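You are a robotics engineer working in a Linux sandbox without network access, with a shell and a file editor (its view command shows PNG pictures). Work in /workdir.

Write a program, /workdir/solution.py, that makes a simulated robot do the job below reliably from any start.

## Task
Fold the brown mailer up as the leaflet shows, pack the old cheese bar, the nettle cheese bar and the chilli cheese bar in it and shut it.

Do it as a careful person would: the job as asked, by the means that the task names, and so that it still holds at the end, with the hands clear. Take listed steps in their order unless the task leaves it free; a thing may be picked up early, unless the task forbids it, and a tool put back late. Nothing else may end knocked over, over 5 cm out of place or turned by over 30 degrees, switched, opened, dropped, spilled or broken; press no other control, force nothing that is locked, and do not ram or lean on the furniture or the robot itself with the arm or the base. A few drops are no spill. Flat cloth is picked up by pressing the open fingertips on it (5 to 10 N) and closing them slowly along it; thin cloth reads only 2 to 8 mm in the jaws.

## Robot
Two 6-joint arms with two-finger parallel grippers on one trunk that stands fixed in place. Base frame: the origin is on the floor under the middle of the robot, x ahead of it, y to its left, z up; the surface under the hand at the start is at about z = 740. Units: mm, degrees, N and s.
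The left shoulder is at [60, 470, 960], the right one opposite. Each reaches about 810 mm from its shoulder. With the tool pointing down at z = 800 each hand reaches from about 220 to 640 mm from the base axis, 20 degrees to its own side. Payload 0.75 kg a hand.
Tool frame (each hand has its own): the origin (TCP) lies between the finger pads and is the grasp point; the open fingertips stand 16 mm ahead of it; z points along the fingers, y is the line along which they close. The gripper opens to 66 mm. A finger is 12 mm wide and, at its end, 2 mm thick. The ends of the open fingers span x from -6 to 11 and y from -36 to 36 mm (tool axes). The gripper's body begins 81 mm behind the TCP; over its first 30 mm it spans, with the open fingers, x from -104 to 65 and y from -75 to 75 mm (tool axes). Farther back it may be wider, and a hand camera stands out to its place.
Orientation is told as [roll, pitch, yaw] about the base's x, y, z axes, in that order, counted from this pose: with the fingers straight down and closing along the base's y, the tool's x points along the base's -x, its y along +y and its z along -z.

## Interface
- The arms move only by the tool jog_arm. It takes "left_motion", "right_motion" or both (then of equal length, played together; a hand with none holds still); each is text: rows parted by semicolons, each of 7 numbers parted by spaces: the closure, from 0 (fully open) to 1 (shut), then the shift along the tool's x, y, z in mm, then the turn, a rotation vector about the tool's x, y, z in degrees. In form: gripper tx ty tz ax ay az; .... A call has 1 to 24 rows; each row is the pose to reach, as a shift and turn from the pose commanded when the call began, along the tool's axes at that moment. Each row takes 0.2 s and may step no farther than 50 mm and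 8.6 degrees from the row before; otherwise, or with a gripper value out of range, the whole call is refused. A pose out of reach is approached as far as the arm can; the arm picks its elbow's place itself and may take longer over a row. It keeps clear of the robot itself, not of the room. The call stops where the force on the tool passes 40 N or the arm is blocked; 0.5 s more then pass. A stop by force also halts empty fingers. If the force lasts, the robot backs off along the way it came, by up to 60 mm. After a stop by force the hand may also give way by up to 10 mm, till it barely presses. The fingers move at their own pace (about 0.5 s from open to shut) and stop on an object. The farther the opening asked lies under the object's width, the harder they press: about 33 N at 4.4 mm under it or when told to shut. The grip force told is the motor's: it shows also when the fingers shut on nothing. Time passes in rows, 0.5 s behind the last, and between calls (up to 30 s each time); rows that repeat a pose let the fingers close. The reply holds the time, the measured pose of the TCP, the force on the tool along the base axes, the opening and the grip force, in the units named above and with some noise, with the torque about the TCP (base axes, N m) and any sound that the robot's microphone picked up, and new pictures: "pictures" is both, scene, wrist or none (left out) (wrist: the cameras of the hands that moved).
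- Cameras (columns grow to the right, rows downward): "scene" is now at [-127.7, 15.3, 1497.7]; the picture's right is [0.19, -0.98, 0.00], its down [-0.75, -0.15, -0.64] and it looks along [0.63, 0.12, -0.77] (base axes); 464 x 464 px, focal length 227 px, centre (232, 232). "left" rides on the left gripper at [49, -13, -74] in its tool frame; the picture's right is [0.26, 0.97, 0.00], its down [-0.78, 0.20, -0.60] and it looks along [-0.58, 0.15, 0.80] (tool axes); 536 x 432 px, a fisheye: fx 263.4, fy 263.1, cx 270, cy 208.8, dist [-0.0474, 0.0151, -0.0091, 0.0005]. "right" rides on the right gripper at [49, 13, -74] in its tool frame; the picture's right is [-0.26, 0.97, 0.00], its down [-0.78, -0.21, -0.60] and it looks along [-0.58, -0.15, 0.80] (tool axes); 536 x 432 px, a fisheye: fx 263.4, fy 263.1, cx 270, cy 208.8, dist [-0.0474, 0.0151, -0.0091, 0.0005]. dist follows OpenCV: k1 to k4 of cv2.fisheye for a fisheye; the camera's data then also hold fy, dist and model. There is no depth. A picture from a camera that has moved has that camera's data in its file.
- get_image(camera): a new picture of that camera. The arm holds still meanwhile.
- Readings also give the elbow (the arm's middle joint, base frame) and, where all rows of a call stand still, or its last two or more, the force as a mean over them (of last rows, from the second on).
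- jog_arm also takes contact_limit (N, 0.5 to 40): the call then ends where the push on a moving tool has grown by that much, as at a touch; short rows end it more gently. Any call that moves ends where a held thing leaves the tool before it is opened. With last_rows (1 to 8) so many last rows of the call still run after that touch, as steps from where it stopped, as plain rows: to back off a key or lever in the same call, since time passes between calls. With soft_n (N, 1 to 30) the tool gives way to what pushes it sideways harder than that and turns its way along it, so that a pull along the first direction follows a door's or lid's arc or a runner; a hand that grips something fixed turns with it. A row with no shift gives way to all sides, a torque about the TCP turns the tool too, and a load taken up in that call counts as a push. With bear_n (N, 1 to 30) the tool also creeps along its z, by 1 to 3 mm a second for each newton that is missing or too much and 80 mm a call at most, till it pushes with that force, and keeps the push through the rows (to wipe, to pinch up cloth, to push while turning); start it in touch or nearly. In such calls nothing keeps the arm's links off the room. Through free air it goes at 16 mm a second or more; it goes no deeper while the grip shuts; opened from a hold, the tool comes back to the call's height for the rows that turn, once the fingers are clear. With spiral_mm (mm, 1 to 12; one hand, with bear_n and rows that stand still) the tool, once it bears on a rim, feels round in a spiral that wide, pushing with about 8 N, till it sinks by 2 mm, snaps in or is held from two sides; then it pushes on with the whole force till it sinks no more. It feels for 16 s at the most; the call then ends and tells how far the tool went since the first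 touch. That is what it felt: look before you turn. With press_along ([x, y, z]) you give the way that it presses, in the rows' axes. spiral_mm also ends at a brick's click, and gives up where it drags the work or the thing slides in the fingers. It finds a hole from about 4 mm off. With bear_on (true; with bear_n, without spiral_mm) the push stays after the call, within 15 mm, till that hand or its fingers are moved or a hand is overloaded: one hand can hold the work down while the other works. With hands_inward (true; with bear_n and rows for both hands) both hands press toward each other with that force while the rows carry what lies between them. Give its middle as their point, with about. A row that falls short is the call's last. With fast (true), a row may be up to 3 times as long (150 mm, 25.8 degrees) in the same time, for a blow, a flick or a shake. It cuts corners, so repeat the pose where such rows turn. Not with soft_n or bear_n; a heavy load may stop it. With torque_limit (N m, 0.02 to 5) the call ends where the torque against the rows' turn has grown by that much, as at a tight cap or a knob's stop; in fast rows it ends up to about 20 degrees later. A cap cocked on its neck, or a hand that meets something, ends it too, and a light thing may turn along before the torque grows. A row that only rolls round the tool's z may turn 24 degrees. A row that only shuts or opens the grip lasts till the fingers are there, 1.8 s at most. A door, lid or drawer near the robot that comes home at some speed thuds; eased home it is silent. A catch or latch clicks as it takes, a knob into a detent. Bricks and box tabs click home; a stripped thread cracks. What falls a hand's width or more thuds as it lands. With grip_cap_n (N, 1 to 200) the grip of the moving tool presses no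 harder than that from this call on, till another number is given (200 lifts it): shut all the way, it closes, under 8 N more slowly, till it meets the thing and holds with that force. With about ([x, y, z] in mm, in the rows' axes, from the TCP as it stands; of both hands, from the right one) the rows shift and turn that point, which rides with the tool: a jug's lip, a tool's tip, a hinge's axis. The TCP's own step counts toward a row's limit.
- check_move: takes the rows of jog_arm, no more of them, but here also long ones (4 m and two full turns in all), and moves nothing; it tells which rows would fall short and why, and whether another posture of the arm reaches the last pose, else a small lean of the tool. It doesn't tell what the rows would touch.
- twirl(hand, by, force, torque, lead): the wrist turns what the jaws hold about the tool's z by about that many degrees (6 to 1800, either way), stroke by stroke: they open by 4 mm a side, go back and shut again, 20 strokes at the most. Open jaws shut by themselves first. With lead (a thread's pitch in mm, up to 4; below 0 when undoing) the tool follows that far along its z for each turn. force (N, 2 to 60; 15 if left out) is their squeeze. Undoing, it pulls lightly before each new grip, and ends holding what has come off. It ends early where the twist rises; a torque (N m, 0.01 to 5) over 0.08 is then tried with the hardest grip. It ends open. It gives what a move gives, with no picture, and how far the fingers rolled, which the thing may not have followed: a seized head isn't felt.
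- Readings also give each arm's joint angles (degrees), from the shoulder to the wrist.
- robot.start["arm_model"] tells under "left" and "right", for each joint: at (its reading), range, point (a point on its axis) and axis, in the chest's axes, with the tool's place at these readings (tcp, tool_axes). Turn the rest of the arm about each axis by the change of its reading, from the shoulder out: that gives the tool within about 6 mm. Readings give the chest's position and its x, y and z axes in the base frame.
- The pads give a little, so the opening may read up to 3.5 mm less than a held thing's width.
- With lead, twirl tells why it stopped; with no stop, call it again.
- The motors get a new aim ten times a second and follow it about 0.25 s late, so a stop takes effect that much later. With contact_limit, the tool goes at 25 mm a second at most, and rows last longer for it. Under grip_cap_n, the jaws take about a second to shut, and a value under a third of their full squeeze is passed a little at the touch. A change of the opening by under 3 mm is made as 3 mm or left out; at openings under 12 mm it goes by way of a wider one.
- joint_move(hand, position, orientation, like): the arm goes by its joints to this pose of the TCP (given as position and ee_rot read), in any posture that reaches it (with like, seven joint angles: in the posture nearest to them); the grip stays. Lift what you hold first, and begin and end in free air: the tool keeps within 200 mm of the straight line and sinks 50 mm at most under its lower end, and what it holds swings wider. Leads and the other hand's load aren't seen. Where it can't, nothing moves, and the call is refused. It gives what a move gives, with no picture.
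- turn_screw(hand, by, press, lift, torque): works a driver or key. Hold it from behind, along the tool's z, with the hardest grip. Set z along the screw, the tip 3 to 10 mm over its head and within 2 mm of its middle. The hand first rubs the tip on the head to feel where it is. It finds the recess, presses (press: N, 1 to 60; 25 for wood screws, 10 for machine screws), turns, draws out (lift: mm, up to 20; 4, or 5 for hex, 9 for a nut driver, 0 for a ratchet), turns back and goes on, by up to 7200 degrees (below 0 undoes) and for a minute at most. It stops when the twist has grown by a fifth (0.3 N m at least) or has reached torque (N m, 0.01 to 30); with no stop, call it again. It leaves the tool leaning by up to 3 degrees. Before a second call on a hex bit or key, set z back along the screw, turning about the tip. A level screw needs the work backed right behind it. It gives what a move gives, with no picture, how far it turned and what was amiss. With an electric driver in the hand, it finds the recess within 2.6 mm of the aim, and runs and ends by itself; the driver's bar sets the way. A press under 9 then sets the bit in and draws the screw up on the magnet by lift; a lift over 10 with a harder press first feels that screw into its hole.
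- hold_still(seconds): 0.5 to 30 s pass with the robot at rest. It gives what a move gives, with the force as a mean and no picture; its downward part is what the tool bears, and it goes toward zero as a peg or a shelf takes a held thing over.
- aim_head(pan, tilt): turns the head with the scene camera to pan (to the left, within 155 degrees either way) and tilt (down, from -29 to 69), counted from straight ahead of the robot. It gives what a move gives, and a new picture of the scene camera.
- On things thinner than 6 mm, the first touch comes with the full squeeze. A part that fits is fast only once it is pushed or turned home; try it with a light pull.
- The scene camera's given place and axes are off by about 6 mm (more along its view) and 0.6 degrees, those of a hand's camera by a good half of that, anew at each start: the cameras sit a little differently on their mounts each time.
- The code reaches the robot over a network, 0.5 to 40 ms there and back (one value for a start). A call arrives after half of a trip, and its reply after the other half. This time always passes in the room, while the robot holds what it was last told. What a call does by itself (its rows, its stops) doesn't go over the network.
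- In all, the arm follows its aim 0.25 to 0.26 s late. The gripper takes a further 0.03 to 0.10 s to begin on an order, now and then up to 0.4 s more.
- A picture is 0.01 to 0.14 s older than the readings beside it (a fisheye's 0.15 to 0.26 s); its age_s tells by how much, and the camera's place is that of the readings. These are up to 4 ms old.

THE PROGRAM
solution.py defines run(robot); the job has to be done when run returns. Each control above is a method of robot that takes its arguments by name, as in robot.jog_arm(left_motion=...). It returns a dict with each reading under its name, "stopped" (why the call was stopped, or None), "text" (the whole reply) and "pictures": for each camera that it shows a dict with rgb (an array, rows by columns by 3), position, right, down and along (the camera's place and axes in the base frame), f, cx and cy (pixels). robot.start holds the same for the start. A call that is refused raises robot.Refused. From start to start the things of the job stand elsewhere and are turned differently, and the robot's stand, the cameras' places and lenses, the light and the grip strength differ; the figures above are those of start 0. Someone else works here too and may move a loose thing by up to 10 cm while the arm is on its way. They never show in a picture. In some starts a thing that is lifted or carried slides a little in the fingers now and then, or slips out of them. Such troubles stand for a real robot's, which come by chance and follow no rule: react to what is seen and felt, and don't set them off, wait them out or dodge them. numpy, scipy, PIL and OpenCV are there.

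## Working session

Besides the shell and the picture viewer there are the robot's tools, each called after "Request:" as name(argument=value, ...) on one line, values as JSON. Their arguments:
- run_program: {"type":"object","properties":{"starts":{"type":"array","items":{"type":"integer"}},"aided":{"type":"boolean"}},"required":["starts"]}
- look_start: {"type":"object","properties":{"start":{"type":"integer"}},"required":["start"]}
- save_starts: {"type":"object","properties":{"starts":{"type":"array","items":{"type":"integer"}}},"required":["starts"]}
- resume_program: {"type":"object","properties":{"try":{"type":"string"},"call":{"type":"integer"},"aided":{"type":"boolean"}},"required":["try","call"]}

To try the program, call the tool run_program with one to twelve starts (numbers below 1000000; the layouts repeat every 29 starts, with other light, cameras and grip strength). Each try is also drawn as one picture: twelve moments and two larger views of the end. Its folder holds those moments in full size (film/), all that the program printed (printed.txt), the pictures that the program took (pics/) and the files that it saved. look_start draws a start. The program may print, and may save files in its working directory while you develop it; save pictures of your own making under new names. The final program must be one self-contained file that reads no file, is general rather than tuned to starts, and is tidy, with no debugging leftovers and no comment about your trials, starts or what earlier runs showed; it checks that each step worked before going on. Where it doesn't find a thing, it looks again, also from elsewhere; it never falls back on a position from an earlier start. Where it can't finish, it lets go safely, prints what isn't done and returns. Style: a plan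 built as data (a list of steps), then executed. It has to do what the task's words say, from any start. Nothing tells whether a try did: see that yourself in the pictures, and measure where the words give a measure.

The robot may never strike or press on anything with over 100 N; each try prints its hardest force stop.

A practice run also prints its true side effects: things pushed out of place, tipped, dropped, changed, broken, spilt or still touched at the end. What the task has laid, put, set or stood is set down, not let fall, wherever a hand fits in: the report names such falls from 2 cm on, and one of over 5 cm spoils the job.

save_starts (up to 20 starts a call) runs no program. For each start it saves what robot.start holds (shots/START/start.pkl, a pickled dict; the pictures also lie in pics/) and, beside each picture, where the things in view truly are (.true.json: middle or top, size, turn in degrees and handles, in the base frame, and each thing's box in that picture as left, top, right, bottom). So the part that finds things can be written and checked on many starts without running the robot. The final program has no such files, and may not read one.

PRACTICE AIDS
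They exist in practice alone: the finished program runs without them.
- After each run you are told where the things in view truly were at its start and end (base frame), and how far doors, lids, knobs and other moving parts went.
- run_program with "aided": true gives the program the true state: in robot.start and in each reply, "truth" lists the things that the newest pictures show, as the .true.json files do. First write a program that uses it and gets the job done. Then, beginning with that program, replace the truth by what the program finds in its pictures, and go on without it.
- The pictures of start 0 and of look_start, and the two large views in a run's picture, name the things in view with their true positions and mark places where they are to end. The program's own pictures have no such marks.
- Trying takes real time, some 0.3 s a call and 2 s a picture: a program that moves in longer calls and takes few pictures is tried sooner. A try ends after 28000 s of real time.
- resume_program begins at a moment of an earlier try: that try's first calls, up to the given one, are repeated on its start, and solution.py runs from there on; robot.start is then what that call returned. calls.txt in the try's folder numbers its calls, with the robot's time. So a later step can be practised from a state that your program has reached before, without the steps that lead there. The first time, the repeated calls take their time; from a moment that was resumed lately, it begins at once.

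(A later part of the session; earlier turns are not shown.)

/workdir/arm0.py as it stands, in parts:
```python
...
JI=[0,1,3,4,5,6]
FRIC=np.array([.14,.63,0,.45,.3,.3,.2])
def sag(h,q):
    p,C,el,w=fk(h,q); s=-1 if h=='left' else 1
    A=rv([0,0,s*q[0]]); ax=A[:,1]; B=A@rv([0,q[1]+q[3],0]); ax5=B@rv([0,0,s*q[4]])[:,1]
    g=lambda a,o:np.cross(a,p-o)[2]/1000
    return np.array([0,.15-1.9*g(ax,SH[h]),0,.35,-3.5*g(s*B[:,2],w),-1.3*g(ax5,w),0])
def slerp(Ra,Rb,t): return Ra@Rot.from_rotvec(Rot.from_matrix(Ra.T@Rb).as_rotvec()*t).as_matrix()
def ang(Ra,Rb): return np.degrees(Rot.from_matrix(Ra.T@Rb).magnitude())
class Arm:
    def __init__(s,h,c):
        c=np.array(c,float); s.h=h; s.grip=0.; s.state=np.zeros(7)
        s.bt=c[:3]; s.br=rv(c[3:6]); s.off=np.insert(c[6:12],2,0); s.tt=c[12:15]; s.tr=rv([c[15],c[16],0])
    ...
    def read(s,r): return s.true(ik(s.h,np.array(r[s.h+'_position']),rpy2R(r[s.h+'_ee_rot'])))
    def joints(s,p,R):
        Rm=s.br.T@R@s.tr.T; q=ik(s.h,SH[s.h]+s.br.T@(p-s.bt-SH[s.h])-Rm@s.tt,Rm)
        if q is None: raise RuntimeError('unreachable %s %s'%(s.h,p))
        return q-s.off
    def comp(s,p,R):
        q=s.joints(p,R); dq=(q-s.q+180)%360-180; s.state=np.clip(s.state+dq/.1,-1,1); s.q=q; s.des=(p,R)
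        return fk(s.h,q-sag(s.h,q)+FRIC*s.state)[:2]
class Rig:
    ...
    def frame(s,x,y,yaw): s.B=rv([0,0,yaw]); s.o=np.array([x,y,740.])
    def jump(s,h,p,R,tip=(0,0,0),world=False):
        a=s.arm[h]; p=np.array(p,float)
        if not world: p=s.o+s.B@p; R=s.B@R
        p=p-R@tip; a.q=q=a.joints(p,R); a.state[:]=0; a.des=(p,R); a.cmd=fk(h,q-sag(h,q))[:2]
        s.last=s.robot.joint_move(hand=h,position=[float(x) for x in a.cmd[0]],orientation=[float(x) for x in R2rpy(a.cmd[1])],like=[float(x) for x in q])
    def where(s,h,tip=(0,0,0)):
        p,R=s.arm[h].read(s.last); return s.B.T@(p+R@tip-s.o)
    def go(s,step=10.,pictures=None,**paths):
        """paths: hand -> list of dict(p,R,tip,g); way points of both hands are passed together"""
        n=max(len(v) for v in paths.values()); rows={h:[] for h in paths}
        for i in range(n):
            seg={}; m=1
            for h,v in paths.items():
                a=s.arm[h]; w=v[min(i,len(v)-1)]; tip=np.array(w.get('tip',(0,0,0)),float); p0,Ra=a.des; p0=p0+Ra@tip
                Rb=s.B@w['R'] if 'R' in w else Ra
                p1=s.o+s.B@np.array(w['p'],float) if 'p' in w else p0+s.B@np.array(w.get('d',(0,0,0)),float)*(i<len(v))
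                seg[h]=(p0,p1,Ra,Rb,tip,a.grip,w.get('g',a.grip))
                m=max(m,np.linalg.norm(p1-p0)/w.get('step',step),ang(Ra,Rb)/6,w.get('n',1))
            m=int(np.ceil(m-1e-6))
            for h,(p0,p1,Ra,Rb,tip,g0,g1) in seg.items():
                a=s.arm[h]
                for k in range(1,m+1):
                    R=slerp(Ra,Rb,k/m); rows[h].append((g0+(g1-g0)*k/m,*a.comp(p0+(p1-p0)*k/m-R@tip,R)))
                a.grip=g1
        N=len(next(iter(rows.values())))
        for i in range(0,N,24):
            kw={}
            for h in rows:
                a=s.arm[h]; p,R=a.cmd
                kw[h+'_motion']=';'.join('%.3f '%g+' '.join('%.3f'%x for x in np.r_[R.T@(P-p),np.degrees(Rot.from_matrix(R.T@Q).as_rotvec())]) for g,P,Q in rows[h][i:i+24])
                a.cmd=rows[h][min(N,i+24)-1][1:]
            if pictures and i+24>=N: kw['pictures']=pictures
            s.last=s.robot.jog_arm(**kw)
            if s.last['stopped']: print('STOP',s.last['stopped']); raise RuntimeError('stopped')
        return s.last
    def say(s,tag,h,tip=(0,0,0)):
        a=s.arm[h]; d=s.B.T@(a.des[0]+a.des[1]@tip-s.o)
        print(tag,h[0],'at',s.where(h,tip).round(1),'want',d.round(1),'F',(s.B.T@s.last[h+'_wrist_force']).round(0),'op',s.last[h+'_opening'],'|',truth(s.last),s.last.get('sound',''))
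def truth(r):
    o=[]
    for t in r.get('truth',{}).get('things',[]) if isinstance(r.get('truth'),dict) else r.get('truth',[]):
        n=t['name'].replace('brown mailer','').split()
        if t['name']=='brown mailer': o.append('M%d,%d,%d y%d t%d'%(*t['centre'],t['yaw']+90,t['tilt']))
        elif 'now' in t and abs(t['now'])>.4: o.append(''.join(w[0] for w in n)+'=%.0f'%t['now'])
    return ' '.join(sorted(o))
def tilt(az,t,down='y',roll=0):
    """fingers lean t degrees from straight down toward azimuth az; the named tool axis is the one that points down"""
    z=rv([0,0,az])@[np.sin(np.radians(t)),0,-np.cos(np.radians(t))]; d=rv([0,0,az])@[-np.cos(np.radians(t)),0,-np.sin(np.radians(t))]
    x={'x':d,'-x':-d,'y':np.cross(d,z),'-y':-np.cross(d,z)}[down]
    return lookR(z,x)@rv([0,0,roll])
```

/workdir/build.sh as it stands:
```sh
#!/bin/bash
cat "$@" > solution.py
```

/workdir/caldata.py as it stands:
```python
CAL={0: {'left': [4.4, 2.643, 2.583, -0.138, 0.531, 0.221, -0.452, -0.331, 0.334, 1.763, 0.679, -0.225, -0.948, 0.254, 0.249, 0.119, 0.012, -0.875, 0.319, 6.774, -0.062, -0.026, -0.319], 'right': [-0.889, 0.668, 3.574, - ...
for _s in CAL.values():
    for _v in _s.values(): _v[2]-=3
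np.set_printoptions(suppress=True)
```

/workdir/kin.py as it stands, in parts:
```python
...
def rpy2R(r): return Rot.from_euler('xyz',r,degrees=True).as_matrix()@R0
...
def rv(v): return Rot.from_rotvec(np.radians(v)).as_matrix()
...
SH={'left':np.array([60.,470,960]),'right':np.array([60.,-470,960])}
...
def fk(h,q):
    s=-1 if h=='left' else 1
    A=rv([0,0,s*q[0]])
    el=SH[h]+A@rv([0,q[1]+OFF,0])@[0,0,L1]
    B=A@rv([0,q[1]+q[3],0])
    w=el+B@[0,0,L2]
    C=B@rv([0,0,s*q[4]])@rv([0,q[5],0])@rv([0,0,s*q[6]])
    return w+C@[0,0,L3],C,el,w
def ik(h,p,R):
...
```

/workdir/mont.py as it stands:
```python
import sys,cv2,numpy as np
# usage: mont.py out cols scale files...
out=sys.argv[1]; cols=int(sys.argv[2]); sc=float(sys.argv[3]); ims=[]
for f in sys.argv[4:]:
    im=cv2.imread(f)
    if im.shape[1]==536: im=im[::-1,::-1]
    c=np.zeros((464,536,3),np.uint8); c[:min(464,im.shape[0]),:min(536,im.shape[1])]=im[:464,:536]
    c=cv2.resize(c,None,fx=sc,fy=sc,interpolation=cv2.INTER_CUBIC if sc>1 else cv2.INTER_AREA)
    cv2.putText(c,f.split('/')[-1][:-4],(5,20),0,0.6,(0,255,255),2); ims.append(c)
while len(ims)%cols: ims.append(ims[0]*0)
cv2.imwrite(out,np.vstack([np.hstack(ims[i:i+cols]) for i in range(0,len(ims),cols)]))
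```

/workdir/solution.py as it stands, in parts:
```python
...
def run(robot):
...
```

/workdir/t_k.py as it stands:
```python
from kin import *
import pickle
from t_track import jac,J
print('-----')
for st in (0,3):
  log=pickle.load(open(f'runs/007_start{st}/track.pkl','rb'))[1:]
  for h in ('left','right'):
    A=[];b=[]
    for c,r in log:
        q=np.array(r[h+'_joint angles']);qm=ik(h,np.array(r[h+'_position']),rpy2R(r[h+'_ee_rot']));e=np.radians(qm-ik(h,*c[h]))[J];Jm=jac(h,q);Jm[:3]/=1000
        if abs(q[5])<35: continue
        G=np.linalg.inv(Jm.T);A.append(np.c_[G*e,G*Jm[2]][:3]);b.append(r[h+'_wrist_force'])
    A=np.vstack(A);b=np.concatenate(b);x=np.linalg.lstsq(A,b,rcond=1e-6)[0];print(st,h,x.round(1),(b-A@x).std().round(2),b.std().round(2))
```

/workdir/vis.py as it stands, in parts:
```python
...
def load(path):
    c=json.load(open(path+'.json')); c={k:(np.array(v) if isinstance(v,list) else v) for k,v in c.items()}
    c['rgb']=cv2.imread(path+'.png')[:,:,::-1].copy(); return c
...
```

```bash
cd /workdir && python3 t_k.py | tail -6; cat t_track.py | head -30
```

```text
  j 5 48 b,g,f,fg [ 0.043  0.    -0.191 -0.   ] rms 0.239  tau~ [-0.     0.    -0.022] 0.037
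-----
0 left [ 29.8 113.2  76.5  13.5  18.4 -13.6  -0.    3.7   1.2  -0.5  -1.5   0. ] 1.41 3.36
0 right [  9.6 104.5  78.8  11.9  16.3  -6.9   0.    2.8   2.5   5.9   5.2  -0. ] 1.3 3.61
3 left [ 28.  106.1  91.1 -35.4  -7.9  -4.2  -0.    2.7   2.2  -3.    1.2   0. ] 1.42 3.67
3 right [  6.9 112.2  77.5 -29.8  26.6  10.4   0.    3.5   1.3  -0.6   0.4  -0. ] 1.32 4.02
from kin import *
import pickle
np.set_printoptions(precision=3,suppress=True,linewidth=200)
J=[0,1,3,4,5,6]
def jac(h,q):
    p0,R0_,_,_=fk(h,q);Jm=np.zeros((6,6))
    for k,j in enumerate(J):
        q2=np.array(q,float);q2[j]+=1e-3;p,R,_,_=fk(h,q2);Jm[:3,k]=(p-p0)/np.radians(1e-3);Jm[3:,k]=Rot.from_matrix(R@R0_.T).as_rotvec()/np.radians(1e-3)
    return Jm
for st in (0,3):
  log=pickle.load(open(f'runs/007_start{st}/track.pkl','rb'))[1:]
  for h in ('left','right'):
    QC=np.array([ik(h,*c[h])[J] for c,r in log]);Q7=np.array([r[h+'_joint angles'] for c,r in log]);Q=Q7[:,J]
    QM=np.array([ik(h,np.array(r[h+'_position']),rpy2R(r[h+'_ee_rot']))[J] for c,r in log])
    E=Q-QC;dQ=np.diff(Q,axis=0,prepend=Q[:1])
    Js=np.array([jac(h,q) for q in Q7])
    tau=np.array([Jm.T@np.r_[np.array(r[h+'_wrist_force'])/1000,r[h+'_torque']] for Jm,(c,r) in zip(Js,log)])
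    print(st,h,'pose-vs-joints',(QM-Q).mean(0),(QM-Q).std(0))
    for k in range(6):
        m=np.abs(dQ[:,k])>0.5; g=Js[:,2,k]/1000
        A=np.c_[np.ones(len(Q)),g,np.sign(dQ[:,k]),np.sign(dQ[:,k])*np.abs(g)]
        x=np.linalg.lstsq(A[m]+0,E[m,k],rcond=1e-4)[0];rs=(E[m,k]-A[m]@x)
        A2=np.c_[np.ones(len(Q)),g,E[:,k]];y=np.linalg.lstsq(A2,tau[:,k],rcond=1e-4)[0]
        print('  j',k,m.sum(),'b,g,f,fg',x,'rms',rs.std().round(3),' tau~',y,(tau[:,k]-A2@y).std().round(3))
```

```bash
cd /workdir && python3 - <<'E'
s=open('arm0.py').read()
s=s.replace('''def slerp(''','''KQ=np.array([43,265,1e9,227,78,37,10.4])
def jac(h,q,tip=(0,0,0)):
    p,C,el,w=fk(h,q); s=-1 if h=='left' else 1; p=p+C@tip
    A=rv([0,0,s*q[0]]); B=A@rv([0,q[1]+q[3],0])
    ax=np.array([s*A[:,2],A[:,1],0*p,A[:,1],s*B[:,2],B@rv([0,0,s*q[4]])[:,1],s*C[:,2]]); o=np.array([SH[h],SH[h],p,el,w,w,w])
    return np.vstack([np.cross(ax,p-o).T/1000,ax.T])
def slerp(''')
s=s.replace('''    def comp(s,p,R):
        q=s.joints(p,R); dq=(q-s.q+180)%360-180; s.state=np.clip(s.state+dq/.1,-1,1); s.q=q; s.des=(p,R)
        return fk(s.h,q-sag(s.h,q)+FRIC*s.state)[:2]''','''    def comp(s,p,R,F,tip):
        q=s.joints(p,R); dq=(q-s.q+180)%360-180; s.state=np.clip(s.state+dq/.1,-1,1); s.q=q; s.des=(p,R)
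        return fk(s.h,q-sag(s.h,q)+FRIC*s.state+np.degrees(jac(s.h,q,tip)[:3].T@F/KQ))[:2]''')
s=s.replace("s.grip=0.; s.state","s.grip=0.; s.F=np.zeros(3); s.state")
s=s.replace("a.state[:]=0;","a.state[:]=0; a.F=np.zeros(3);")
s=s.replace("seg[h]=(p0,p1,Ra,Rb,tip,a.grip,w.get('g',a.grip))","seg[h]=(p0,p1,Ra,Rb,tip,a.grip,w.get('g',a.grip),a.F,s.B@w['F'] if 'F' in w else a.F)")
s=s.replace("for h,(p0,p1,Ra,Rb,tip,g0,g1) in seg.items():","for h,(p0,p1,Ra,Rb,tip,g0,g1,F0,F1) in seg.items():")
s=s.replace("*a.comp(p0+(p1-p0)*k/m-R@tip,R)))","*a.comp(p0+(p1-p0)*k/m-R@tip,R,F0+(F1-F0)*k/m,tip)))")
s=s.replace("a.grip=g1\n","a.grip=g1; a.F=F1\n")
s=s.replace("def go(s,step=10.,pictures=None,**paths):","def go(s,step=10.,pictures=None,opt={},**paths):")
s=s.replace("            kw={}\n","            kw=dict(opt)\n")
s=s.replace("            s.last=s.robot.jog_arm(**kw)\n","            s.last=s.robot.jog_arm(**kw); LOG.append(({h:(a.cmd,a.des,a.F,a.q,a.state.copy()) for h,a in s.arm.items() if hasattr(a,'cmd')},{k:v for k,v in s.last.items() if k!='pictures'}))\n")
s=s.replace("import pickle\n","import pickle\nLOG=[]\ndef run(robot):\n    try: main(robot)\n    finally: pickle.dump(LOG,open('log.pkl','wb'))\n")
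open('arm0.py','w').write(s)
E
cat > e1.py <<'E'
def main(robot):
    r=Rig(robot,CAL[19]); r.frame(370,39,-5)
    T=(4.5,0,16)
    for h,p,R in (('right',(100,-230),tilt(90,0,'y')),('right',(120,-260),tilt(60,30,'x')),('right',(-20,-300),tilt(150,35,'y')),('left',(60,280),tilt(-120,35,'y'))):
        r.jump(h,(*p,50),R,T)
        r.go(**{h:[dict(p=(*p,6),tip=T,g=.9)]})
        r.go(step=3,**{h:[dict(p=(*p,0),tip=T)]}); r.say('k0',h,T)
        for F in ((0,0,-8),(0,0,-16),(5,0,-16),(0,5,-16),(-5,0,-16),(0,-5,-16),(0,0,-16),(0,0,0)):
            r.go(**{h:[dict(F=np.array(F),tip=T,n=3)]}); r.say(str(F),h,T)
        r.go(**{h:[dict(p=(*p,70),tip=T,g=0)]})
E
./build.sh kin.py caldata.py arm0.py e1.py
```

```text
(no output)
```

Request:
run_program(starts=[19], aided=true)

```text
start 19: the program crashed; ended at 41 s after 30 calls; force stops 1, the hardest at 44 N; side effects: none; picture: runs/013_start19/film.png
truly, at the start (base frame, mm): brown mailer middle [370.0, 39.0, 741.0], turned -95.0 degrees; old cheese bar middle [411.0, 369.0, 749.0], turned -141.0 degrees; brown mailer inside top [374.0, 39.0, 743.0], turned -95.0 degrees; nettle cheese bar middle [654.0, 180.0, 749.0], turned -92.0 degrees; chilli cheese bar middle [436.0, -393.0, 749.0], turned 121.0 degrees; brown mailer left inner wall middle [387.0, 236.0, 741.0], turned to 0.0 degrees (shut 90.0, open 0.0); brown mailer left wall top middle [384.0, 204.0, 741.0], turned to 0.0 degrees (shut 90.0, open 0.0); brown mailer left outer wall middle [382.0, 172.0, 741.0], turned to -0.0 degrees (shut 90.0, open 0.0); brown mailer left back ear middle [468.0, 157.0, 741.0], turned to 0.0 degrees (shut 90.0, open 0.0); brown mailer left front ear middle [294.0, 172.0, 741.0], turned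 to -0.0 degrees (shut 90.0, open 0.0); brown mailer right wall top middle [356.0, -126.0, 741.0], turned to 0.0 degrees (shut 90.0, open 0.0); brown mailer right inner wall middle [353.0, -158.0, 741.0], turned to 0.0 degrees (shut 90.0, open 0.0); brown mailer right outer wall middle [359.0, -93.0, 741.0], turned to -0.0 degrees (shut 90.0, open 0.0); brown mailer right front ear middle [272.0, -79.0, 741.0], turned to -0.0 degrees (shut 90.0, open 0.0); brown mailer left lid wing middle [556.0, 137.0, 741.0], turned to 0.0 degrees (shut 90.0, open 0.0); brown mailer right back ear middle [446.0, -94.0, 741.0], turned to 0.0 degrees (shut 90.0, open 0.0)
truly, at the end (base frame, mm): brown mailer middle [370.0, 39.0, 741.0], turned -95.0 degrees; old cheese bar middle [411.0, 369.0, 749.0], turned -141.0 degrees; brown mailer inside top [374.0, 39.0, 743.0], turned -95.0 degrees; nettle cheese bar middle [654.0, 180.0, 749.0], turned -92.0 degrees; chilli cheese bar middle [436.0, -393.0, 749.0], turned 121.0 degrees; brown mailer right inner wall middle [353.0, -158.0, 741.0], turned to 0.0 degrees (shut 90.0, open 0.0); brown mailer right wall top middle [356.0, -126.0, 741.0], turned to 0.0 degrees (shut 90.0, open 0.0); brown mailer right outer wall middle [359.0, -93.0, 741.0], turned to -0.0 degrees (shut 90.0, open 0.0); brown mailer right front ear middle [272.0, -79.0, 741.0], turned to -0.0 degrees (shut 90.0, open 0.0); brown mailer right back ear middle [446.0, -94.0, 741.0], turned to 0.0 degrees (shut 90.0, open 0.0); brown mailer left inner wall middle [387.0, 236.0, 741.0], turned to 0.0 degrees (shut 90.0, open 0.0); brown mailer right lid wing middle [536.0, -90.0, 741.0], turned to 0.0 degrees (shut 90.0, open 0.0); brown mailer left wall top middle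 [384.0, 204.0, 741.0], turned to 0.0 degrees (shut 90.0, open 0.0); brown mailer left outer wall middle [382.0, 172.0, 741.0], turned to -0.0 degrees (shut 90.0, open 0.0); brown mailer left back ear middle [468.0, 157.0, 741.0], turned to 0.0 degrees (shut 90.0, open 0.0); brown mailer left front ear middle [294.0, 172.0, 741.0], turned to -0.0 degrees (shut 90.0, open 0.0)
truly, parts that move: brown mailer left inner wall turns from 90 (shut) to 0 (open) degrees: 0 at the start, 0 to 0 on the way, 0 at the end; brown mailer left wall top turns from 90 (shut) to 0 (open) degrees: 0 at the start, 0 to 0 on the way, 0 at the end; brown mailer left outer wall turns from 90 (shut) to 0 (open) degrees: -0 at the start, -0 to -0 on the way, -0 at the end; brown mailer left back ear turns from 90 (shut) to 0 (open) degrees: 0 at the start, 0 to 0 on the way, 0 at the end; brown mailer left front ear turns from 90 (shut) to 0 (open) degrees: -0 at the start, -0 to -0 on the way, -0 at the end; brown mailer right wall top turns from 90 (shut) to 0 (open) degrees: 0 at the start, 0 to 0 on the way, 0 at the end; brown mailer right inner wall turns from 90 (shut) to 0 (open) degrees: 0 at the start, 0 to 0 on the way, 0 at the end; brown mailer right outer wall turns from 90 (shut) to 0 (open) degrees: -0 at the start, -0 to -0 on the way, -0 at the end
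.3 -233.7   -2. ] want [ 100. -230.    0.] F [-3.  6. 17.] op 7.5 | M370,39,741 y-5 t0 
(0, 0, -16) r at [  97.  -232.6   -2.1] want [ 100. -230.    0.] F [-3. -3. 20.] op 5.9 | M370,39,741 y-5 t0 
(0, 0, 0) r at [  97.  -232.3   -1.8] want [ 100. -230.    0.] F [-7. -6.  7.] op 5.4 | M370,39,741 y-5 t0 
k0 r at [ 121.8 -259.5    1.5] want [ 120. -260.    0.] F [-4. -2.  5.] op 7.5 | M370,39,741 y-5 t0 
(0, 0, -8) r at [ 122.6 -259.4    1.1] want [ 120. -260.    0.] F [-4. -3. 13.] op 7.8 | M370,39,741 y-5 t0 
(0, 0, -16) r at [ 122.6 -259.4    1.1] want [ 120. -260.    0.] F [-2. -2. 18.] op 7.8 | M370,39,741 y-5 t0 
(5, 0, -16) r at [ 123.1 -260.     1.1] want [ 120. -260.    0.] F [-11.  -1.  21.] op 9.0 | M370,39,741 y-5 t0 
(0, 5, -16) r at [ 122.2 -259.1    1.1] want [ 120. -260.    0.] F [-0. -8. 16.] op 7.3 | M370,39,741 y-5 t0 
(-5, 0, -16) r at [ 121.3 -258.8    1. ] want [ 120. -260.    0.] F [ 4. -3. 15.] op 9.0 | M370,39,741 y-5 t0 
(0, -5, -16) r at [ 121.9 -259.     1.1] want [ 120. -260.    0.] F [-7.  2. 22.] op 8.9 | M370,39,741 y-5 t0 
(0, 0, -16) r at [ 121.7 -258.9    1.1] want [ 120. -260.    0.] F [-4. -3. 20.] op 8.9 | M370,39,741 y-5 t0 
(0, 0, 0) r at [ 121.6 -258.7    1.3] want [ 120. -260.    0.] F [-6. -2.  8.] op 7.9 | M370,39,741 y-5 t0 
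k0 r at [ -18.6 -298.6    1.5] want [ -20. -300.    0.] F [-7. -4.  9.] op 6.0 | M370,39,741 y-5 t0 
(0, 0, -8) r at [ -18.2 -298.7    1. ] want [ -20. -300.    0.] F [-6. -5. 21.] op 4.6 | M370,39,741 y-5 t0 
(0, 0, -16) r at [ -17.4 -299.2    0.2] want [ -20. -300.    0.] F [-7. -6. 35.] op 2.8 | M370,39,741 y-5 t0 
STOP stopped in row 3 (right hand): the force on the tool passed its limit at 44 N (the readings are from after the stop); the commanded pose is now the measured one
Traceback (most recent call last):
  File "solution.py", line 38, in run
    try: main(robot)
         ~~~~^^^^^^^
  File "solution.py", line 135, in main
    r.go(**{h:[dict(F=np.array(F),tip=T,n=3)]}); r.say(str(F),h,T)
    ~~~~^^^^^^^^^^^^^^^^^^^^^^^^^^^^^^^^^^^^^^^
  File "solution.py", line 110, in go
    if s.last['stopped']: print('STOP',s.last['stopped']); raise RuntimeError('stopped')
                                                           ^^^^^^^^^^^^^^^^^^^^^^^^^^^^^
RuntimeError: stopped
```

```bash
cd /workdir && cat > t_k3.py <<'E'
from kin import *
import sys
exec(open('arm0.py').read())
np.set_printoptions(precision=2,suppress=True,linewidth=200)
L=pickle.load(open(sys.argv[1],'rb'));h='right';E=[];TA=[];Q=[]
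for c,r in L:
    q=ik(h,np.array(r[h+'_position']),rpy2R(r[h+'_ee_rot']));qc=ik(h,*c[h][0]);e=np.radians(qc-q+sag(h,q))
    tau=-jac(h,q).T@np.r_[r[h+'_wrist_force'],r[h+'_torque']];E.append(e);TA.append(tau);Q.append(q)
    print(q.round(0),np.degrees(e)[JI],tau[JI])
E=np.array(E);TA=np.array(TA)
for j in JI:
    A=np.c_[E[:,j],np.ones(len(E))];x=np.linalg.lstsq(A,TA[:,j],rcond=None)[0];print(j,x,(TA[:,j]-A@x).std().round(3),TA[:,j].std().round(3))
E
python3 t_k3.py runs/013_start19/log.pkl
```

```text
[  36.   39.    0.   91.   -1.   48. -138.] [-0.06  0.75  0.42  0.09 -0.5  -0.11] [ 0.07  1.19  0.52 -0.03 -0.11 -0.03]
[  36.   40.    0.   91.   -1.   47. -138.] [-0.04  0.84  0.39 -0.05 -0.37  0.12] [-0.24  1.22  0.63  0.05 -0.08  0.08]
[  36.   40.    0.   91.   -1.   46. -138.] [-0.05  1.39  0.57 -0.01  0.23  0.09] [ 0.31  5.18  3.65  0.    0.7  -0.08]
[  36.   40.    0.   91.   -1.   46. -138.] [-0.04  2.21  1.03  0.02  0.41  0.1 ] [ 0.07  7.81  4.88 -0.01  0.93 -0.02]
[  36.   40.    0.   91.   -1.   47. -138.] [-2.    1.96  0.76 -0.46 -0.96  0.26] [-2.06 10.08  3.86 -0.68 -0.84  0.01]
[  36.   40.    0.   91.   -1.   46. -138.] [ 2.38  2.05  0.65  0.43 -0.51 -0.03] [ 3.11 10.33  4.7   0.93 -0.39 -0.07]
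[  36.   40.    0.   91.   -2.   47. -137.] [ 1.85  2.42  1.35  0.74  1.47 -0.6 ] [ 3.11 10.84  8.56  0.96  2.51 -0.07]
[  36.   40.    0.   91.   -1.   47. -138.] [-2.44  2.37  1.34 -0.43  0.74 -0.03] [-3.05  8.79  5.04 -0.92  0.83  0.05]
[  36.   40.    0.   91.   -1.   47. -138.] [-0.07  2.2   1.01 -0.21 -0.22 -0.08] [ 0.01  8.9   3.29 -0.   -0.48 -0.  ]
[  36.   40.    0.   91.   -1.   47. -138.] [-0.13  0.6   0.02 -0.17 -0.48 -0.21] [ 0.06  1.7  -1.71 -0.08 -1.59 -0.02]
[  36.   32.    0.   90.   -1.   56. -138.] [ 0.16 -0.95 -0.47  0.26  0.18  0.02] [ 0.11 -2.26 -1.    0.12  0.25  0.04]
[ 25.  31.   0. 115.  62.  14. -88.] [ 0.04  0.88 -0.34  0.65 -0.48 -0.37] [-0.74  0.96 -1.03  0.11 -0.79  0.06]
[ 25.  32.   0. 115.  66.  13. -92.] [ 0.01  0.73 -0.41 -0.9  -0.2   0.98] [-0.32  1.15 -0.84  0.09 -0.56  0.04]
[ 25.  32.   0. 115.  65.  13. -90.] [-0.05  1.41  0.41  0.6  -0.06 -1.04] [ 0.18  5.03  1.1  -0.21 -0.38 -0.11]
[ 25.  32.   0. 115.  66.  13. -91.] [-0.02  2.22  0.84 -0.33  0.03 -0.22] [ 0.38  7.71  3.35 -0.43 -0.23 -0.13]
[ 25.  32.   0. 115.  65.  13. -90.] [-1.93  2.06  0.33  0.34 -0.93 -1.35] [-2.57  7.63  0.87 -0.45 -2.06 -0.24]
[ 25.  32.   0. 115.  66.  14. -91.] [ 2.61  2.07  0.64 -0.06  0.56  0.13] [ 2.91  6.5   2.29 -0.08  1.07 -0.  ]
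[ 25.  32.   0. 115.  65.  14. -91.] [ 1.88  2.36  1.49  0.37  0.69 -0.19] [ 2.16  7.56  4.84 -0.39  1.31 -0.02]
[ 25.  32.   0. 115.  66.  13. -92.] [-2.55  2.34  1.05 -1.13 -1.06  0.38] [-2.85  9.15  3.36 -0.39 -1.7   0.03]
[ 25.  32.   0. 115.  65.  13. -90.] [-0.14  2.25  0.86  0.33 -0.04 -0.97] [ 0.15  8.11  2.99 -0.41 -0.36 -0.13]
[ 25.  32.   0. 115.  63.  13. -89.] [-0.19  0.65  0.04  2.26 -0.34 -2.5 ] [-0.6   2.18 -0.72 -0.09 -0.77 -0.12]
[ 25.  22.   0. 115.  39.  20. -64.] [-0.07 -0.71 -0.47  0.48  0.21 -0.33] [-0.2  -2.56 -1.6   0.09 -0.2  -0.04]
[ 21.  34.   0. 113.  34.  56. 122.] [-0.14  0.71 -0.32  0.02 -0.16 -0.15] [-0.54  0.05 -1.69  0.26 -1.23  0.04]
[ 21.  35.   0. 113.  35.  56. 122.] [ 0.01  0.84 -0.41 -0.08 -0.27 -0.15] [-0.63  1.38 -2.18  0.26 -2.01  0.01]
[ 21.  35.   0. 113.  35.  56. 122.] [ 0.06  1.31 -0.15 -0.45 -1.4  -0.04] [-0.14  4.95 -1.19 -0.28 -3.34 -0.03]
[ 21.  35.   0. 113.  34.  56. 122.] [ 0.07  1.83  0.05 -0.58 -2.31 -0.  ] [-0.15  8.97 -0.52 -0.85 -4.99 -0.07]
[ 21.  35.   0. 113.  34.  55. 122.] [-1.47  1.62 -0.41 -0.4  -3.76 -0.11] [-0.23  0.57 -0.08 -0.11 -0.33 -0.01]
0 [67.21  0.04] 0.454 1.526
1 [233.31  -0.87] 1.685 4.024
3 [234.04  -0.02] 1.093 2.73
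4 [13.43 -0.11] 0.394 0.42
5 [56.24 -0.2 ] 1.092 1.459
6 [ 4.24 -0.01] 0.054 0.071
```

```bash
cd /workdir && sed -i 's/^KQ=.*/KQ=np.array([70,255,1e9,235,85,88,12])/' arm0.py && cat > e1.py <<'E'
def main(robot):
    r=Rig(robot,CAL[19]); r.frame(370,39,-5)
    A=(4.5,33,16); h='left'; P=(-57,50,3)
    r.jump(h,(-57,50,40),tilt(180,-2,'y'),A)
    r.go(step=5,left=[dict(p=(-57,50,8),tip=A)],pictures='wrist'); r.say('a',h,A)
    r.go(step=2,left=[dict(p=P,tip=A),dict(F=np.array([0,0,-18]),n=3,tip=A)]); r.say('b',h,A); print(r.last['left_torque'],r.where(h,(4.5,-33,16)))
    r.go(left=[dict(g=1,tip=A),dict(n=6,tip=A)],opt=dict(grip_cap_n=6),pictures='wrist'); r.say('c',h,A); print(r.last['left_finger_force'])
    A=(4.5,r.last['left_opening']/2,16)
    for t in (3,10,20,35,50):
        r.go(left=[dict(p=P,R=tilt(180,t,'y'),tip=A,n=3)]); r.say('t%d'%t,h,A)
    robot.get_image(camera='left')
    r.go(left=[dict(g=0,tip=A),dict(n=3,tip=A)],pictures='both'); r.say('o',h,A)
    r.last=robot.hold_still(seconds=5); r.say('o',h,A)
E
./build.sh kin.py caldata.py arm0.py e1.py
```

```text
(no output)
```

Request:
run_program(starts=[19], aided=true)

```text
start 19: the program crashed; ended at 20 s after 9 calls; force stops 0; side effects: cheese mailer is still touched; picture: runs/014_start19/film.png
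truly, at the start (base frame, mm): brown mailer middle [370.0, 39.0, 741.0], turned -95.0 degrees; old cheese bar middle [411.0, 369.0, 749.0], turned -141.0 degrees; brown mailer inside top [374.0, 39.0, 743.0], turned -95.0 degrees; nettle cheese bar middle [654.0, 180.0, 749.0], turned -92.0 degrees; chilli cheese bar middle [436.0, -393.0, 749.0], turned 121.0 degrees; brown mailer left inner wall middle [387.0, 236.0, 741.0], turned to 0.0 degrees (shut 90.0, open 0.0); brown mailer left wall top middle [384.0, 204.0, 741.0], turned to 0.0 degrees (shut 90.0, open 0.0); brown mailer left outer wall middle [382.0, 172.0, 741.0], turned to -0.0 degrees (shut 90.0, open 0.0); brown mailer left back ear middle [468.0, 157.0, 741.0], turned to 0.0 degrees (shut 90.0, open 0.0); brown mailer left front ear middle [294.0, 172.0, 741.0], turned to -0.0 degrees (shut 90.0, open 0.0); brown mailer right wall top middle [356.0, -126.0, 741.0], turned to 0.0 degrees (shut 90.0, open 0.0); brown mailer right inner wall middle [353.0, -158.0, 741.0], turned to 0.0 degrees (shut 90.0, open 0.0); brown mailer right outer wall middle [359.0, -93.0, 741.0], turned to -0.0 degrees (shut 90.0, open 0.0); brown mailer right front ear middle [272.0, -79.0, 741.0], turned to -0.0 degrees (shut 90.0, open 0.0); brown mailer left lid wing middle [556.0, 137.0, 741.0], turned to 0.0 degrees (shut 90.0, open 0.0); brown mailer right back ear middle [446.0, -94.0, 741.0], turned to 0.0 degrees (shut 90.0, open 0.0)
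truly, at the end (base frame, mm): brown mailer middle [359.0, 43.0, 743.0], turned -94.0 degrees; old cheese bar middle [411.0, 369.0, 749.0], turned -141.0 degrees; brown mailer inside top [363.0, 43.0, 744.0], turned -94.0 degrees; nettle cheese bar middle [654.0, 180.0, 749.0], turned -92.0 degrees; chilli cheese bar middle [436.0, -393.0, 749.0], turned 121.0 degrees; brown mailer front wall middle [272.0, 49.0, 751.0], turned to 13.8 degrees (shut 90.0, open 0.0); brown mailer left front ear middle [282.0, 175.0, 751.0], turned to 0.0 degrees (shut 90.0, open 0.0); brown mailer left outer wall middle [369.0, 176.0, 743.0], turned to 0.0 degrees (shut 90.0, open 0.0); brown mailer left wall top middle [371.0, 209.0, 743.0], turned to -0.0 degrees (shut 90.0, open 0.0); brown mailer back wall middle [448.0, 37.0, 742.0], turned to 0.6 degrees (shut 90.0, open 0.0); brown mailer left inner wall middle [373.0, 241.0, 743.0], turned to -0.0 degrees (shut 90.0, open 0.0); brown mailer left back ear middle [455.0, 163.0, 742.0], turned to 0.0 degrees (shut 90.0, open 0.0); brown mailer right front ear middle [264.0, -76.0, 750.0], turned to 0.0 degrees (shut 90.0, open 0.0); brown mailer right outer wall middle [350.0, -89.0, 742.0], turned to 0.2 degrees (shut 90.0, open 0.0); brown mailer right wall top middle [347.0, -122.0, 742.0], turned to -0.0 degrees (shut 90.0, open 0.0); brown mailer right back ear middle [437.0, -89.0, 742.0], turned to 0.2 degrees (shut 90.0, open 0.0)
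truly, parts that move: brown mailer left inner wall turns from 90 (shut) to 0 (open) degrees: 0 at the start, 0 to 0 on the way, -0 at the end; brown mailer left wall top turns from 90 (shut) to 0 (open) degrees: 0 at the start, 0 to 0 on the way, -0 at the end; brown mailer left outer wall turns from 90 (shut) to 0 (open) degrees: -0 at the start, -0 to -0 on the way, 0 at the end; brown mailer left back ear turns from 90 (shut) to 0 (open) degrees: 0 at the start, 0 to 0 on the way, 0 at the end; brown mailer left front ear turns from 90 (shut) to 0 (open) degrees: -0 at the start, -0 to -0 on the way, 0 at the end; brown mailer right wall top turns from 90 (shut) to 0 (open) degrees: 0 at the start, 0 to 0 on the way, -0 at the end; brown mailer right inner wall turns from 90 (shut) to 0 (open) degrees: 0 at the start, 0 to 0 on the way, 0 at the end; brown mailer right outer wall turns from 90 (shut) to 0 (open) degrees: -0 at the start, -0 to 0.2 on the way, 0.2 at the end
a l at [-57.   50.7   9.1] want [-57.  50.   8.] F [ 1. -2.  3.] op 66.0 | M370,39,741 y-5 t0 
b l at [-57.6  52.2   1.2] want [-57.  50.   3.] F [ 2. -2. 21.] op 66.0 | M370,39,742 y-5 t0 
[0.11, -0.2, 0.01] [-123.52395648   52.42686865   -1.24235729]
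c l at [-59.3  52.6   1.1] want [-57.  50.   3.] F [-0. -1. 25.] op 57.9 | M366,40,742 y-5 t0 
5.3
t3 l at [-62.6  52.3   0.8] want [-57.  50.   3.] F [-7.  8. 23.] op 57.1 | M366,40,742 y-5 t0 fw=6 
t10 l at [-62.3  52.1   1. ] want [-57.  50.   3.] F [-8.  8. 21.] op 57.0 | M366,40,741 y-5 t0 fw=12 
t20 l at [-62.1  52.1   1.1] want [-57.  50.   3.] F [-9.  8. 23.] op 57.0 | M366,40,741 y-5 t0 fw=22 
t35 l at [-61.7  52.    1. ] want [-57.  50.   3.] F [-9. 10. 25.] op 56.9 | M367,40,741 y-5 t0 fw=37 
STOP stopped in row 3 (left hand): the held thing left the tool; the commanded pose is now the measured one
Traceback (most recent call last):
  File "solution.py", line 38, in run
    try: main(robot)
         ~~~~^^^^^^^
  File "solution.py", line 136, in main
    r.go(left=[dict(p=P,R=tilt(180,t,'y'),tip=A,n=3)]); r.say('t%d'%t,h,A)
    ~~~~^^^^^^^^^^^^^^^^^^^^^^^^^^^^^^^^^^^^^^^^^^^^^^
  File "solution.py", line 110, in go
    if s.last['stopped']: print('STOP',s.last['stopped']); raise RuntimeError('stopped')
                                                           ^^^^^^^^^^^^^^^^^^^^^^^^^^^^^
RuntimeError: stopped
```

```bash
cd /workdir && ls runs/014_start19/film runs/014_start19/pics; python3 mont.py tmp/a.png 2 1.3 runs/014_start19/pics/00[1-9]_left.png
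```

```text
runs/014_start19/film:
00_0s.png
01_0s.png
02_5s.png
03_5s.png
04_5s.png
05_12s.png
06_12s.png
07_18s.png
08_18s.png
09_18s.png
10_20s.png
11_20s.png

runs/014_start19/pics:
000_left.json
000_left.png
000_right.json
000_right.png
000_scene.json
000_scene.png
002_left.json
002_left.png
005_left.json
005_left.png
```

View /workdir/runs/014_start19/film.png

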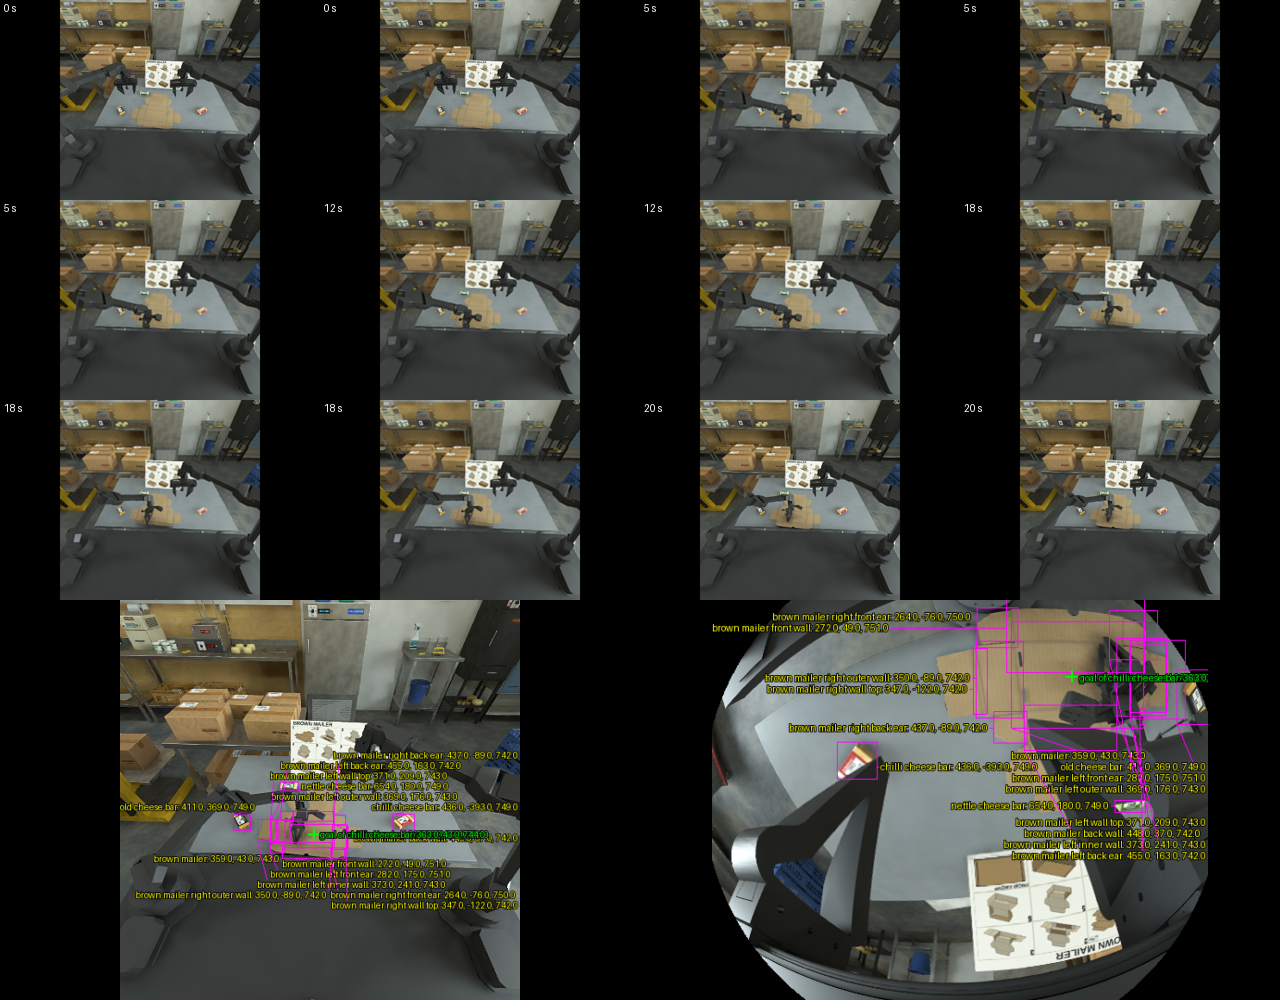

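```bash
cd /workdir && python3 - <<'E'
s=open('arm0.py').read()
s=s.replace("p0,Ra=a.des; p0=p0+Ra@tip\n","p0,Ra=a.des; tip0=a.tip if w.get('m') else tip; p0=p0+Ra@tip0; a.tip=tip\n")
s=s.replace("seg[h]=(p0,p1,Ra,Rb,tip,","seg[h]=(p0,p1,Ra,Rb,tip0,tip,")
s=s.replace("(p0,p1,Ra,Rb,tip,g0,g1,F0,F1) in","(p0,p1,Ra,Rb,tip0,tip1,g0,g1,F0,F1) in")
s=s.replace("R=slerp(Ra,Rb,k/m);","R=slerp(Ra,Rb,k/m); tip=tip0+(tip1-tip0)*k/m;")
s=s.replace("tip=np.array(w.get('tip',(0,0,0)),float);","tip=np.array(w.get('tip',a.tip),float);")
s=s.replace("a.F=np.zeros(3); a.des","a.F=np.zeros(3); a.tip=np.array(tip,float); a.des")
s=s.replace("s.B@w['F']","s.B@np.array(w['F'],float)")
s=s.replace('''    def say(s,tag,h,tip=(0,0,0)):
        a=s.arm[h];''','''    def say(s,tag,h,tip=None):
        a=s.arm[h]; tip=a.tip if tip is None else tip;''')
s=s.replace("def truth(r):","def fin(s,w): return (4.5,s*w/2,16)\ndef grip(s,w,**k): return dict(g=1-w/66,tip=fin(s,w),m=1,**k)\ndef hinge(r,n): return [t['now'] for t in r['truth'] if t['name']=='brown mailer '+n][0]\ndef truth(r):")
s=s.replace("print('STOP',s.last['stopped']); raise RuntimeError('stopped')","print('STOP',s.last['stopped'],truth(s.last)); raise SystemExit")
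open('arm0.py','w').write(s)
E
cat > e1.py <<'E'
def main(robot):
    r=Rig(robot,CAL[19]); r.frame(370,39,-5)
    A=fin(1,66); h='left'; P=(-57,50,3); T=lambda t:tilt(180,t,'y')
    r.jump(h,(-57,50,40),T(-2),A)
    r.go(step=5,left=[dict(p=(-57,50,8))],pictures='wrist')
    r.go(step=2,left=[dict(p=P),dict(F=(0,0,-18),n=3)]); r.say('b',h)
    for t in (25,40,40):
        w=66*np.cos(np.radians(hinge(r.last,'front wall')+2))-8
        r.go(left=[dict(g=1,tip=fin(1,w),m=1,n=5),dict(n=3)],opt=dict(grip_cap_n=6)); r.say('c',h)
        r.go(left=[dict(R=T(t),tip=fin(1,r.last['left_opening']),m=1)]); r.say('t%d'%t,h)
        r.go(left=[dict(g=0,tip=A,m=1,n=2),dict(n=2)]); r.say('o',h)
        r.go(left=[dict(R=T(-2))]); r.say('o',h)
    r.last=robot.hold_still(seconds=10); r.say('wait',h)
    robot.get_image(camera='left')
E
./build.sh kin.py caldata.py arm0.py e1.py
```

```text
(no output)
```

Request:
run_program(starts=[19], aided=true)

```text
start 19: the program ran to its end; ended at 53 s after 17 calls; force stops 0; side effects: cheese mailer is still touched; cheese mailer front is still touched; picture: runs/015_start19/film.png
truly, at the start (base frame, mm): brown mailer middle [370.0, 39.0, 741.0], turned -95.0 degrees; old cheese bar middle [411.0, 369.0, 749.0], turned -141.0 degrees; brown mailer inside top [374.0, 39.0, 743.0], turned -95.0 degrees; nettle cheese bar middle [654.0, 180.0, 749.0], turned -92.0 degrees; chilli cheese bar middle [436.0, -393.0, 749.0], turned 121.0 degrees; brown mailer left inner wall middle [387.0, 236.0, 741.0], turned to 0.0 degrees (shut 90.0, open 0.0); brown mailer left wall top middle [384.0, 204.0, 741.0], turned to 0.0 degrees (shut 90.0, open 0.0); brown mailer left outer wall middle [382.0, 172.0, 741.0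], turned to -0.0 degrees (shut 90.0, open 0.0); brown mailer left back ear middle [468.0, 157.0, 741.0], turned to 0.0 degrees (shut 90.0, open 0.0); brown mailer left front ear middle [294.0, 172.0, 741.0], turned to -0.0 degrees (shut 90.0, open 0.0); brown mailer right wall top middle [356.0, -126.0, 741.0], turned to 0.0 degrees (shut 90.0, open 0.0); brown mailer right inner wall middle [353.0, -158.0, 741.0], turned to 0.0 degrees (shut 90.0, open 0.0); brown mailer right outer wall middle [359.0, -93.0, 741.0], turned to -0.0 degrees (shut 90.0, open 0.0); brown mailer right front ear middle [272.0, -79.0, 741.0], turned to -0.0 degrees (shut 90.0, open 0.0); brown mailer left lid wing middle [556.0, 137.0, 741.0], turned to 0.0 degrees (shut 90.0, open 0.0); brown mailer right back ear middle [446.0, -94.0, 741.0], turned to 0.0 degrees (shut 90.0, open 0.0)
truly, at the end (base frame, mm): brown mailer middle [370.0, 38.0, 742.0], turned -95.0 degrees; old cheese bar middle [411.0, 369.0, 749.0], turned -141.0 degrees; brown mailer inside top [374.0, 38.0, 743.0], turned -95.0 degrees; nettle cheese bar middle [654.0, 180.0, 749.0], turned -92.0 degrees; chilli cheese bar middle [436.0, -393.0, 749.0], turned 121.0 degrees; brown mailer front wall middle [287.0, 45.0, 756.0], turned to 30.8 degrees (shut 90.0, open 0.0); brown mailer left front ear middle [298.0, 171.0, 756.0], turned to 0.0 degrees (shut 90.0, open 0.0); brown mailer left outer wall middle [381.0, 171.0, 742.0], turned to 0.1 degrees (shut 90.0, open 0.0); brown mailer left wall top middle [384.0, 203.0, 742.0], turned to 0.0 degrees (shut 90.0, open 0.0); brown mailer left inner wall middle [387.0, 235.0, 742.0], turned to 0.0 degrees (shut 90.0, open 0.0); brown mailer right front ear middle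 [277.0, -81.0, 756.0], turned to 0.0 degrees (shut 90.0, open 0.0); brown mailer back wall middle [459.0, 31.0, 742.0], turned to -0.0 degrees (shut 90.0, open 0.0); brown mailer left back ear middle [468.0, 156.0, 742.0], turned to 0.0 degrees (shut 90.0, open 0.0); brown mailer right outer wall middle [359.0, -95.0, 742.0], turned to 0.1 degrees (shut 90.0, open 0.0); brown mailer right wall top middle [357.0, -127.0, 742.0], turned to -0.0 degrees (shut 90.0, open 0.0); brown mailer right back ear middle [447.0, -95.0, 742.0], turned to 0.0 degrees (shut 90.0, open 0.0)
truly, parts that move: brown mailer left inner wall turns from 90 (shut) to 0 (open) degrees: 0 at the start, 0 to 0 on the way, 0 at the end; brown mailer left wall top turns from 90 (shut) to 0 (open) degrees: 0 at the start, 0 to 0 on the way, 0 at the end; brown mailer left outer wall turns from 90 (shut) to 0 (open) degrees: -0 at the start, -0 to 0.1 on the way, 0.1 at the end; brown mailer left back ear turns from 90 (shut) to 0 (open) degrees: 0 at the start, 0 to 0 on the way, 0 at the end; brown mailer left front ear turns from 90 (shut) to 0 (open) degrees: -0 at the start, -0 to -0 on the way, 0 at the end; brown mailer right wall top turns from 90 (shut) to 0 (open) degrees: 0 at the start, 0 to 0 on the way, -0 at the end; brown mailer right inner wall turns from 90 (shut) to 0 (open) degrees: 0 at the start, 0 to 0 on the way, 0 at the end; brown mailer right outer wall turns from 90 (shut) to 0 (open) degrees: -0 at the start, -0 to 0.1 on the way, 0.1 at the end
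b l at [-57.2  52.4   1.2] want [-57.  50.   3.] F [-0.  1. 21.] op 66.0 | M370,39,742 y-5 t0 
c l at [-58.7  52.5   1.2] want [-57.  50.   3.] F [-6.  6. 21.] op 58.9 | M369,39,742 y-5 t0 
t25 l at [-57.4  52.3   1.3] want [-57.  50.   3.] F [-5.  7. 23.] op 57.9 | M369,39,741 y-5 t0 fw=28 
o l at [-57.1  52.3   1.5] want [-57.  50.   3.] F [ 5. -3. 14.] op 64.7 | M370,39,742 y-5 t0 fw=7 
o l at [-57.9  52.    1.3] want [-57.  50.   3.] F [ 4. -6. 11.] op 66.0 | M370,39,742 y-5 t0 fw=7 
c l at [-59.7  52.4   0.8] want [-57.  50.   3.] F [-4.  4. 20.] op 57.6 | M369,39,742 y-5 t0 fw=8 
t40 l at [-58.7  52.4   1.2] want [-57.  50.   3.] F [-9. 10. 24.] op 55.5 | M369,39,741 y-5 t0 fw=50 
o l at [-57.   51.8   0.9] want [-57.  50.   3.] F [ 5. -1. 17.] op 63.2 | M370,39,742 y-5 t0 fw=21 
o l at [-58.5  51.8   0.8] want [-57.  50.   3.] F [ 4. -7. 11.] op 65.8 | M370,39,742 y-5 t0 fw=21 
c l at [-59.4  52.5   1. ] want [-57.  50.   3.] F [-5.  5. 23.] op 52.1 | M369,39,742 y-5 t0 fw=22 
t40 l at [-58.4  51.9   1.6] want [-57.  50.   3.] F [-10.  11.  26.] op 50.2 | M369,39,741 y-5 t0 fw=65 
o l at [-56.   50.8   1.2] want [-57.  50.   3.] F [ 5. -3. 16.] op 63.8 | M370,38,742 y-5 t0 fw=31 
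o l at [-57.7  52.8   0.9] want [-57.  50.   3.] F [ 4. -6. 11.] op 66.0 | M370,38,742 y-5 t0 fw=31 
wait l at [-57.9  52.9   1. ] want [-57.  50.   3.] F [ 5. -5. 10.] op 65.8 | M370,38,742 y-5 t0 fw=31
```

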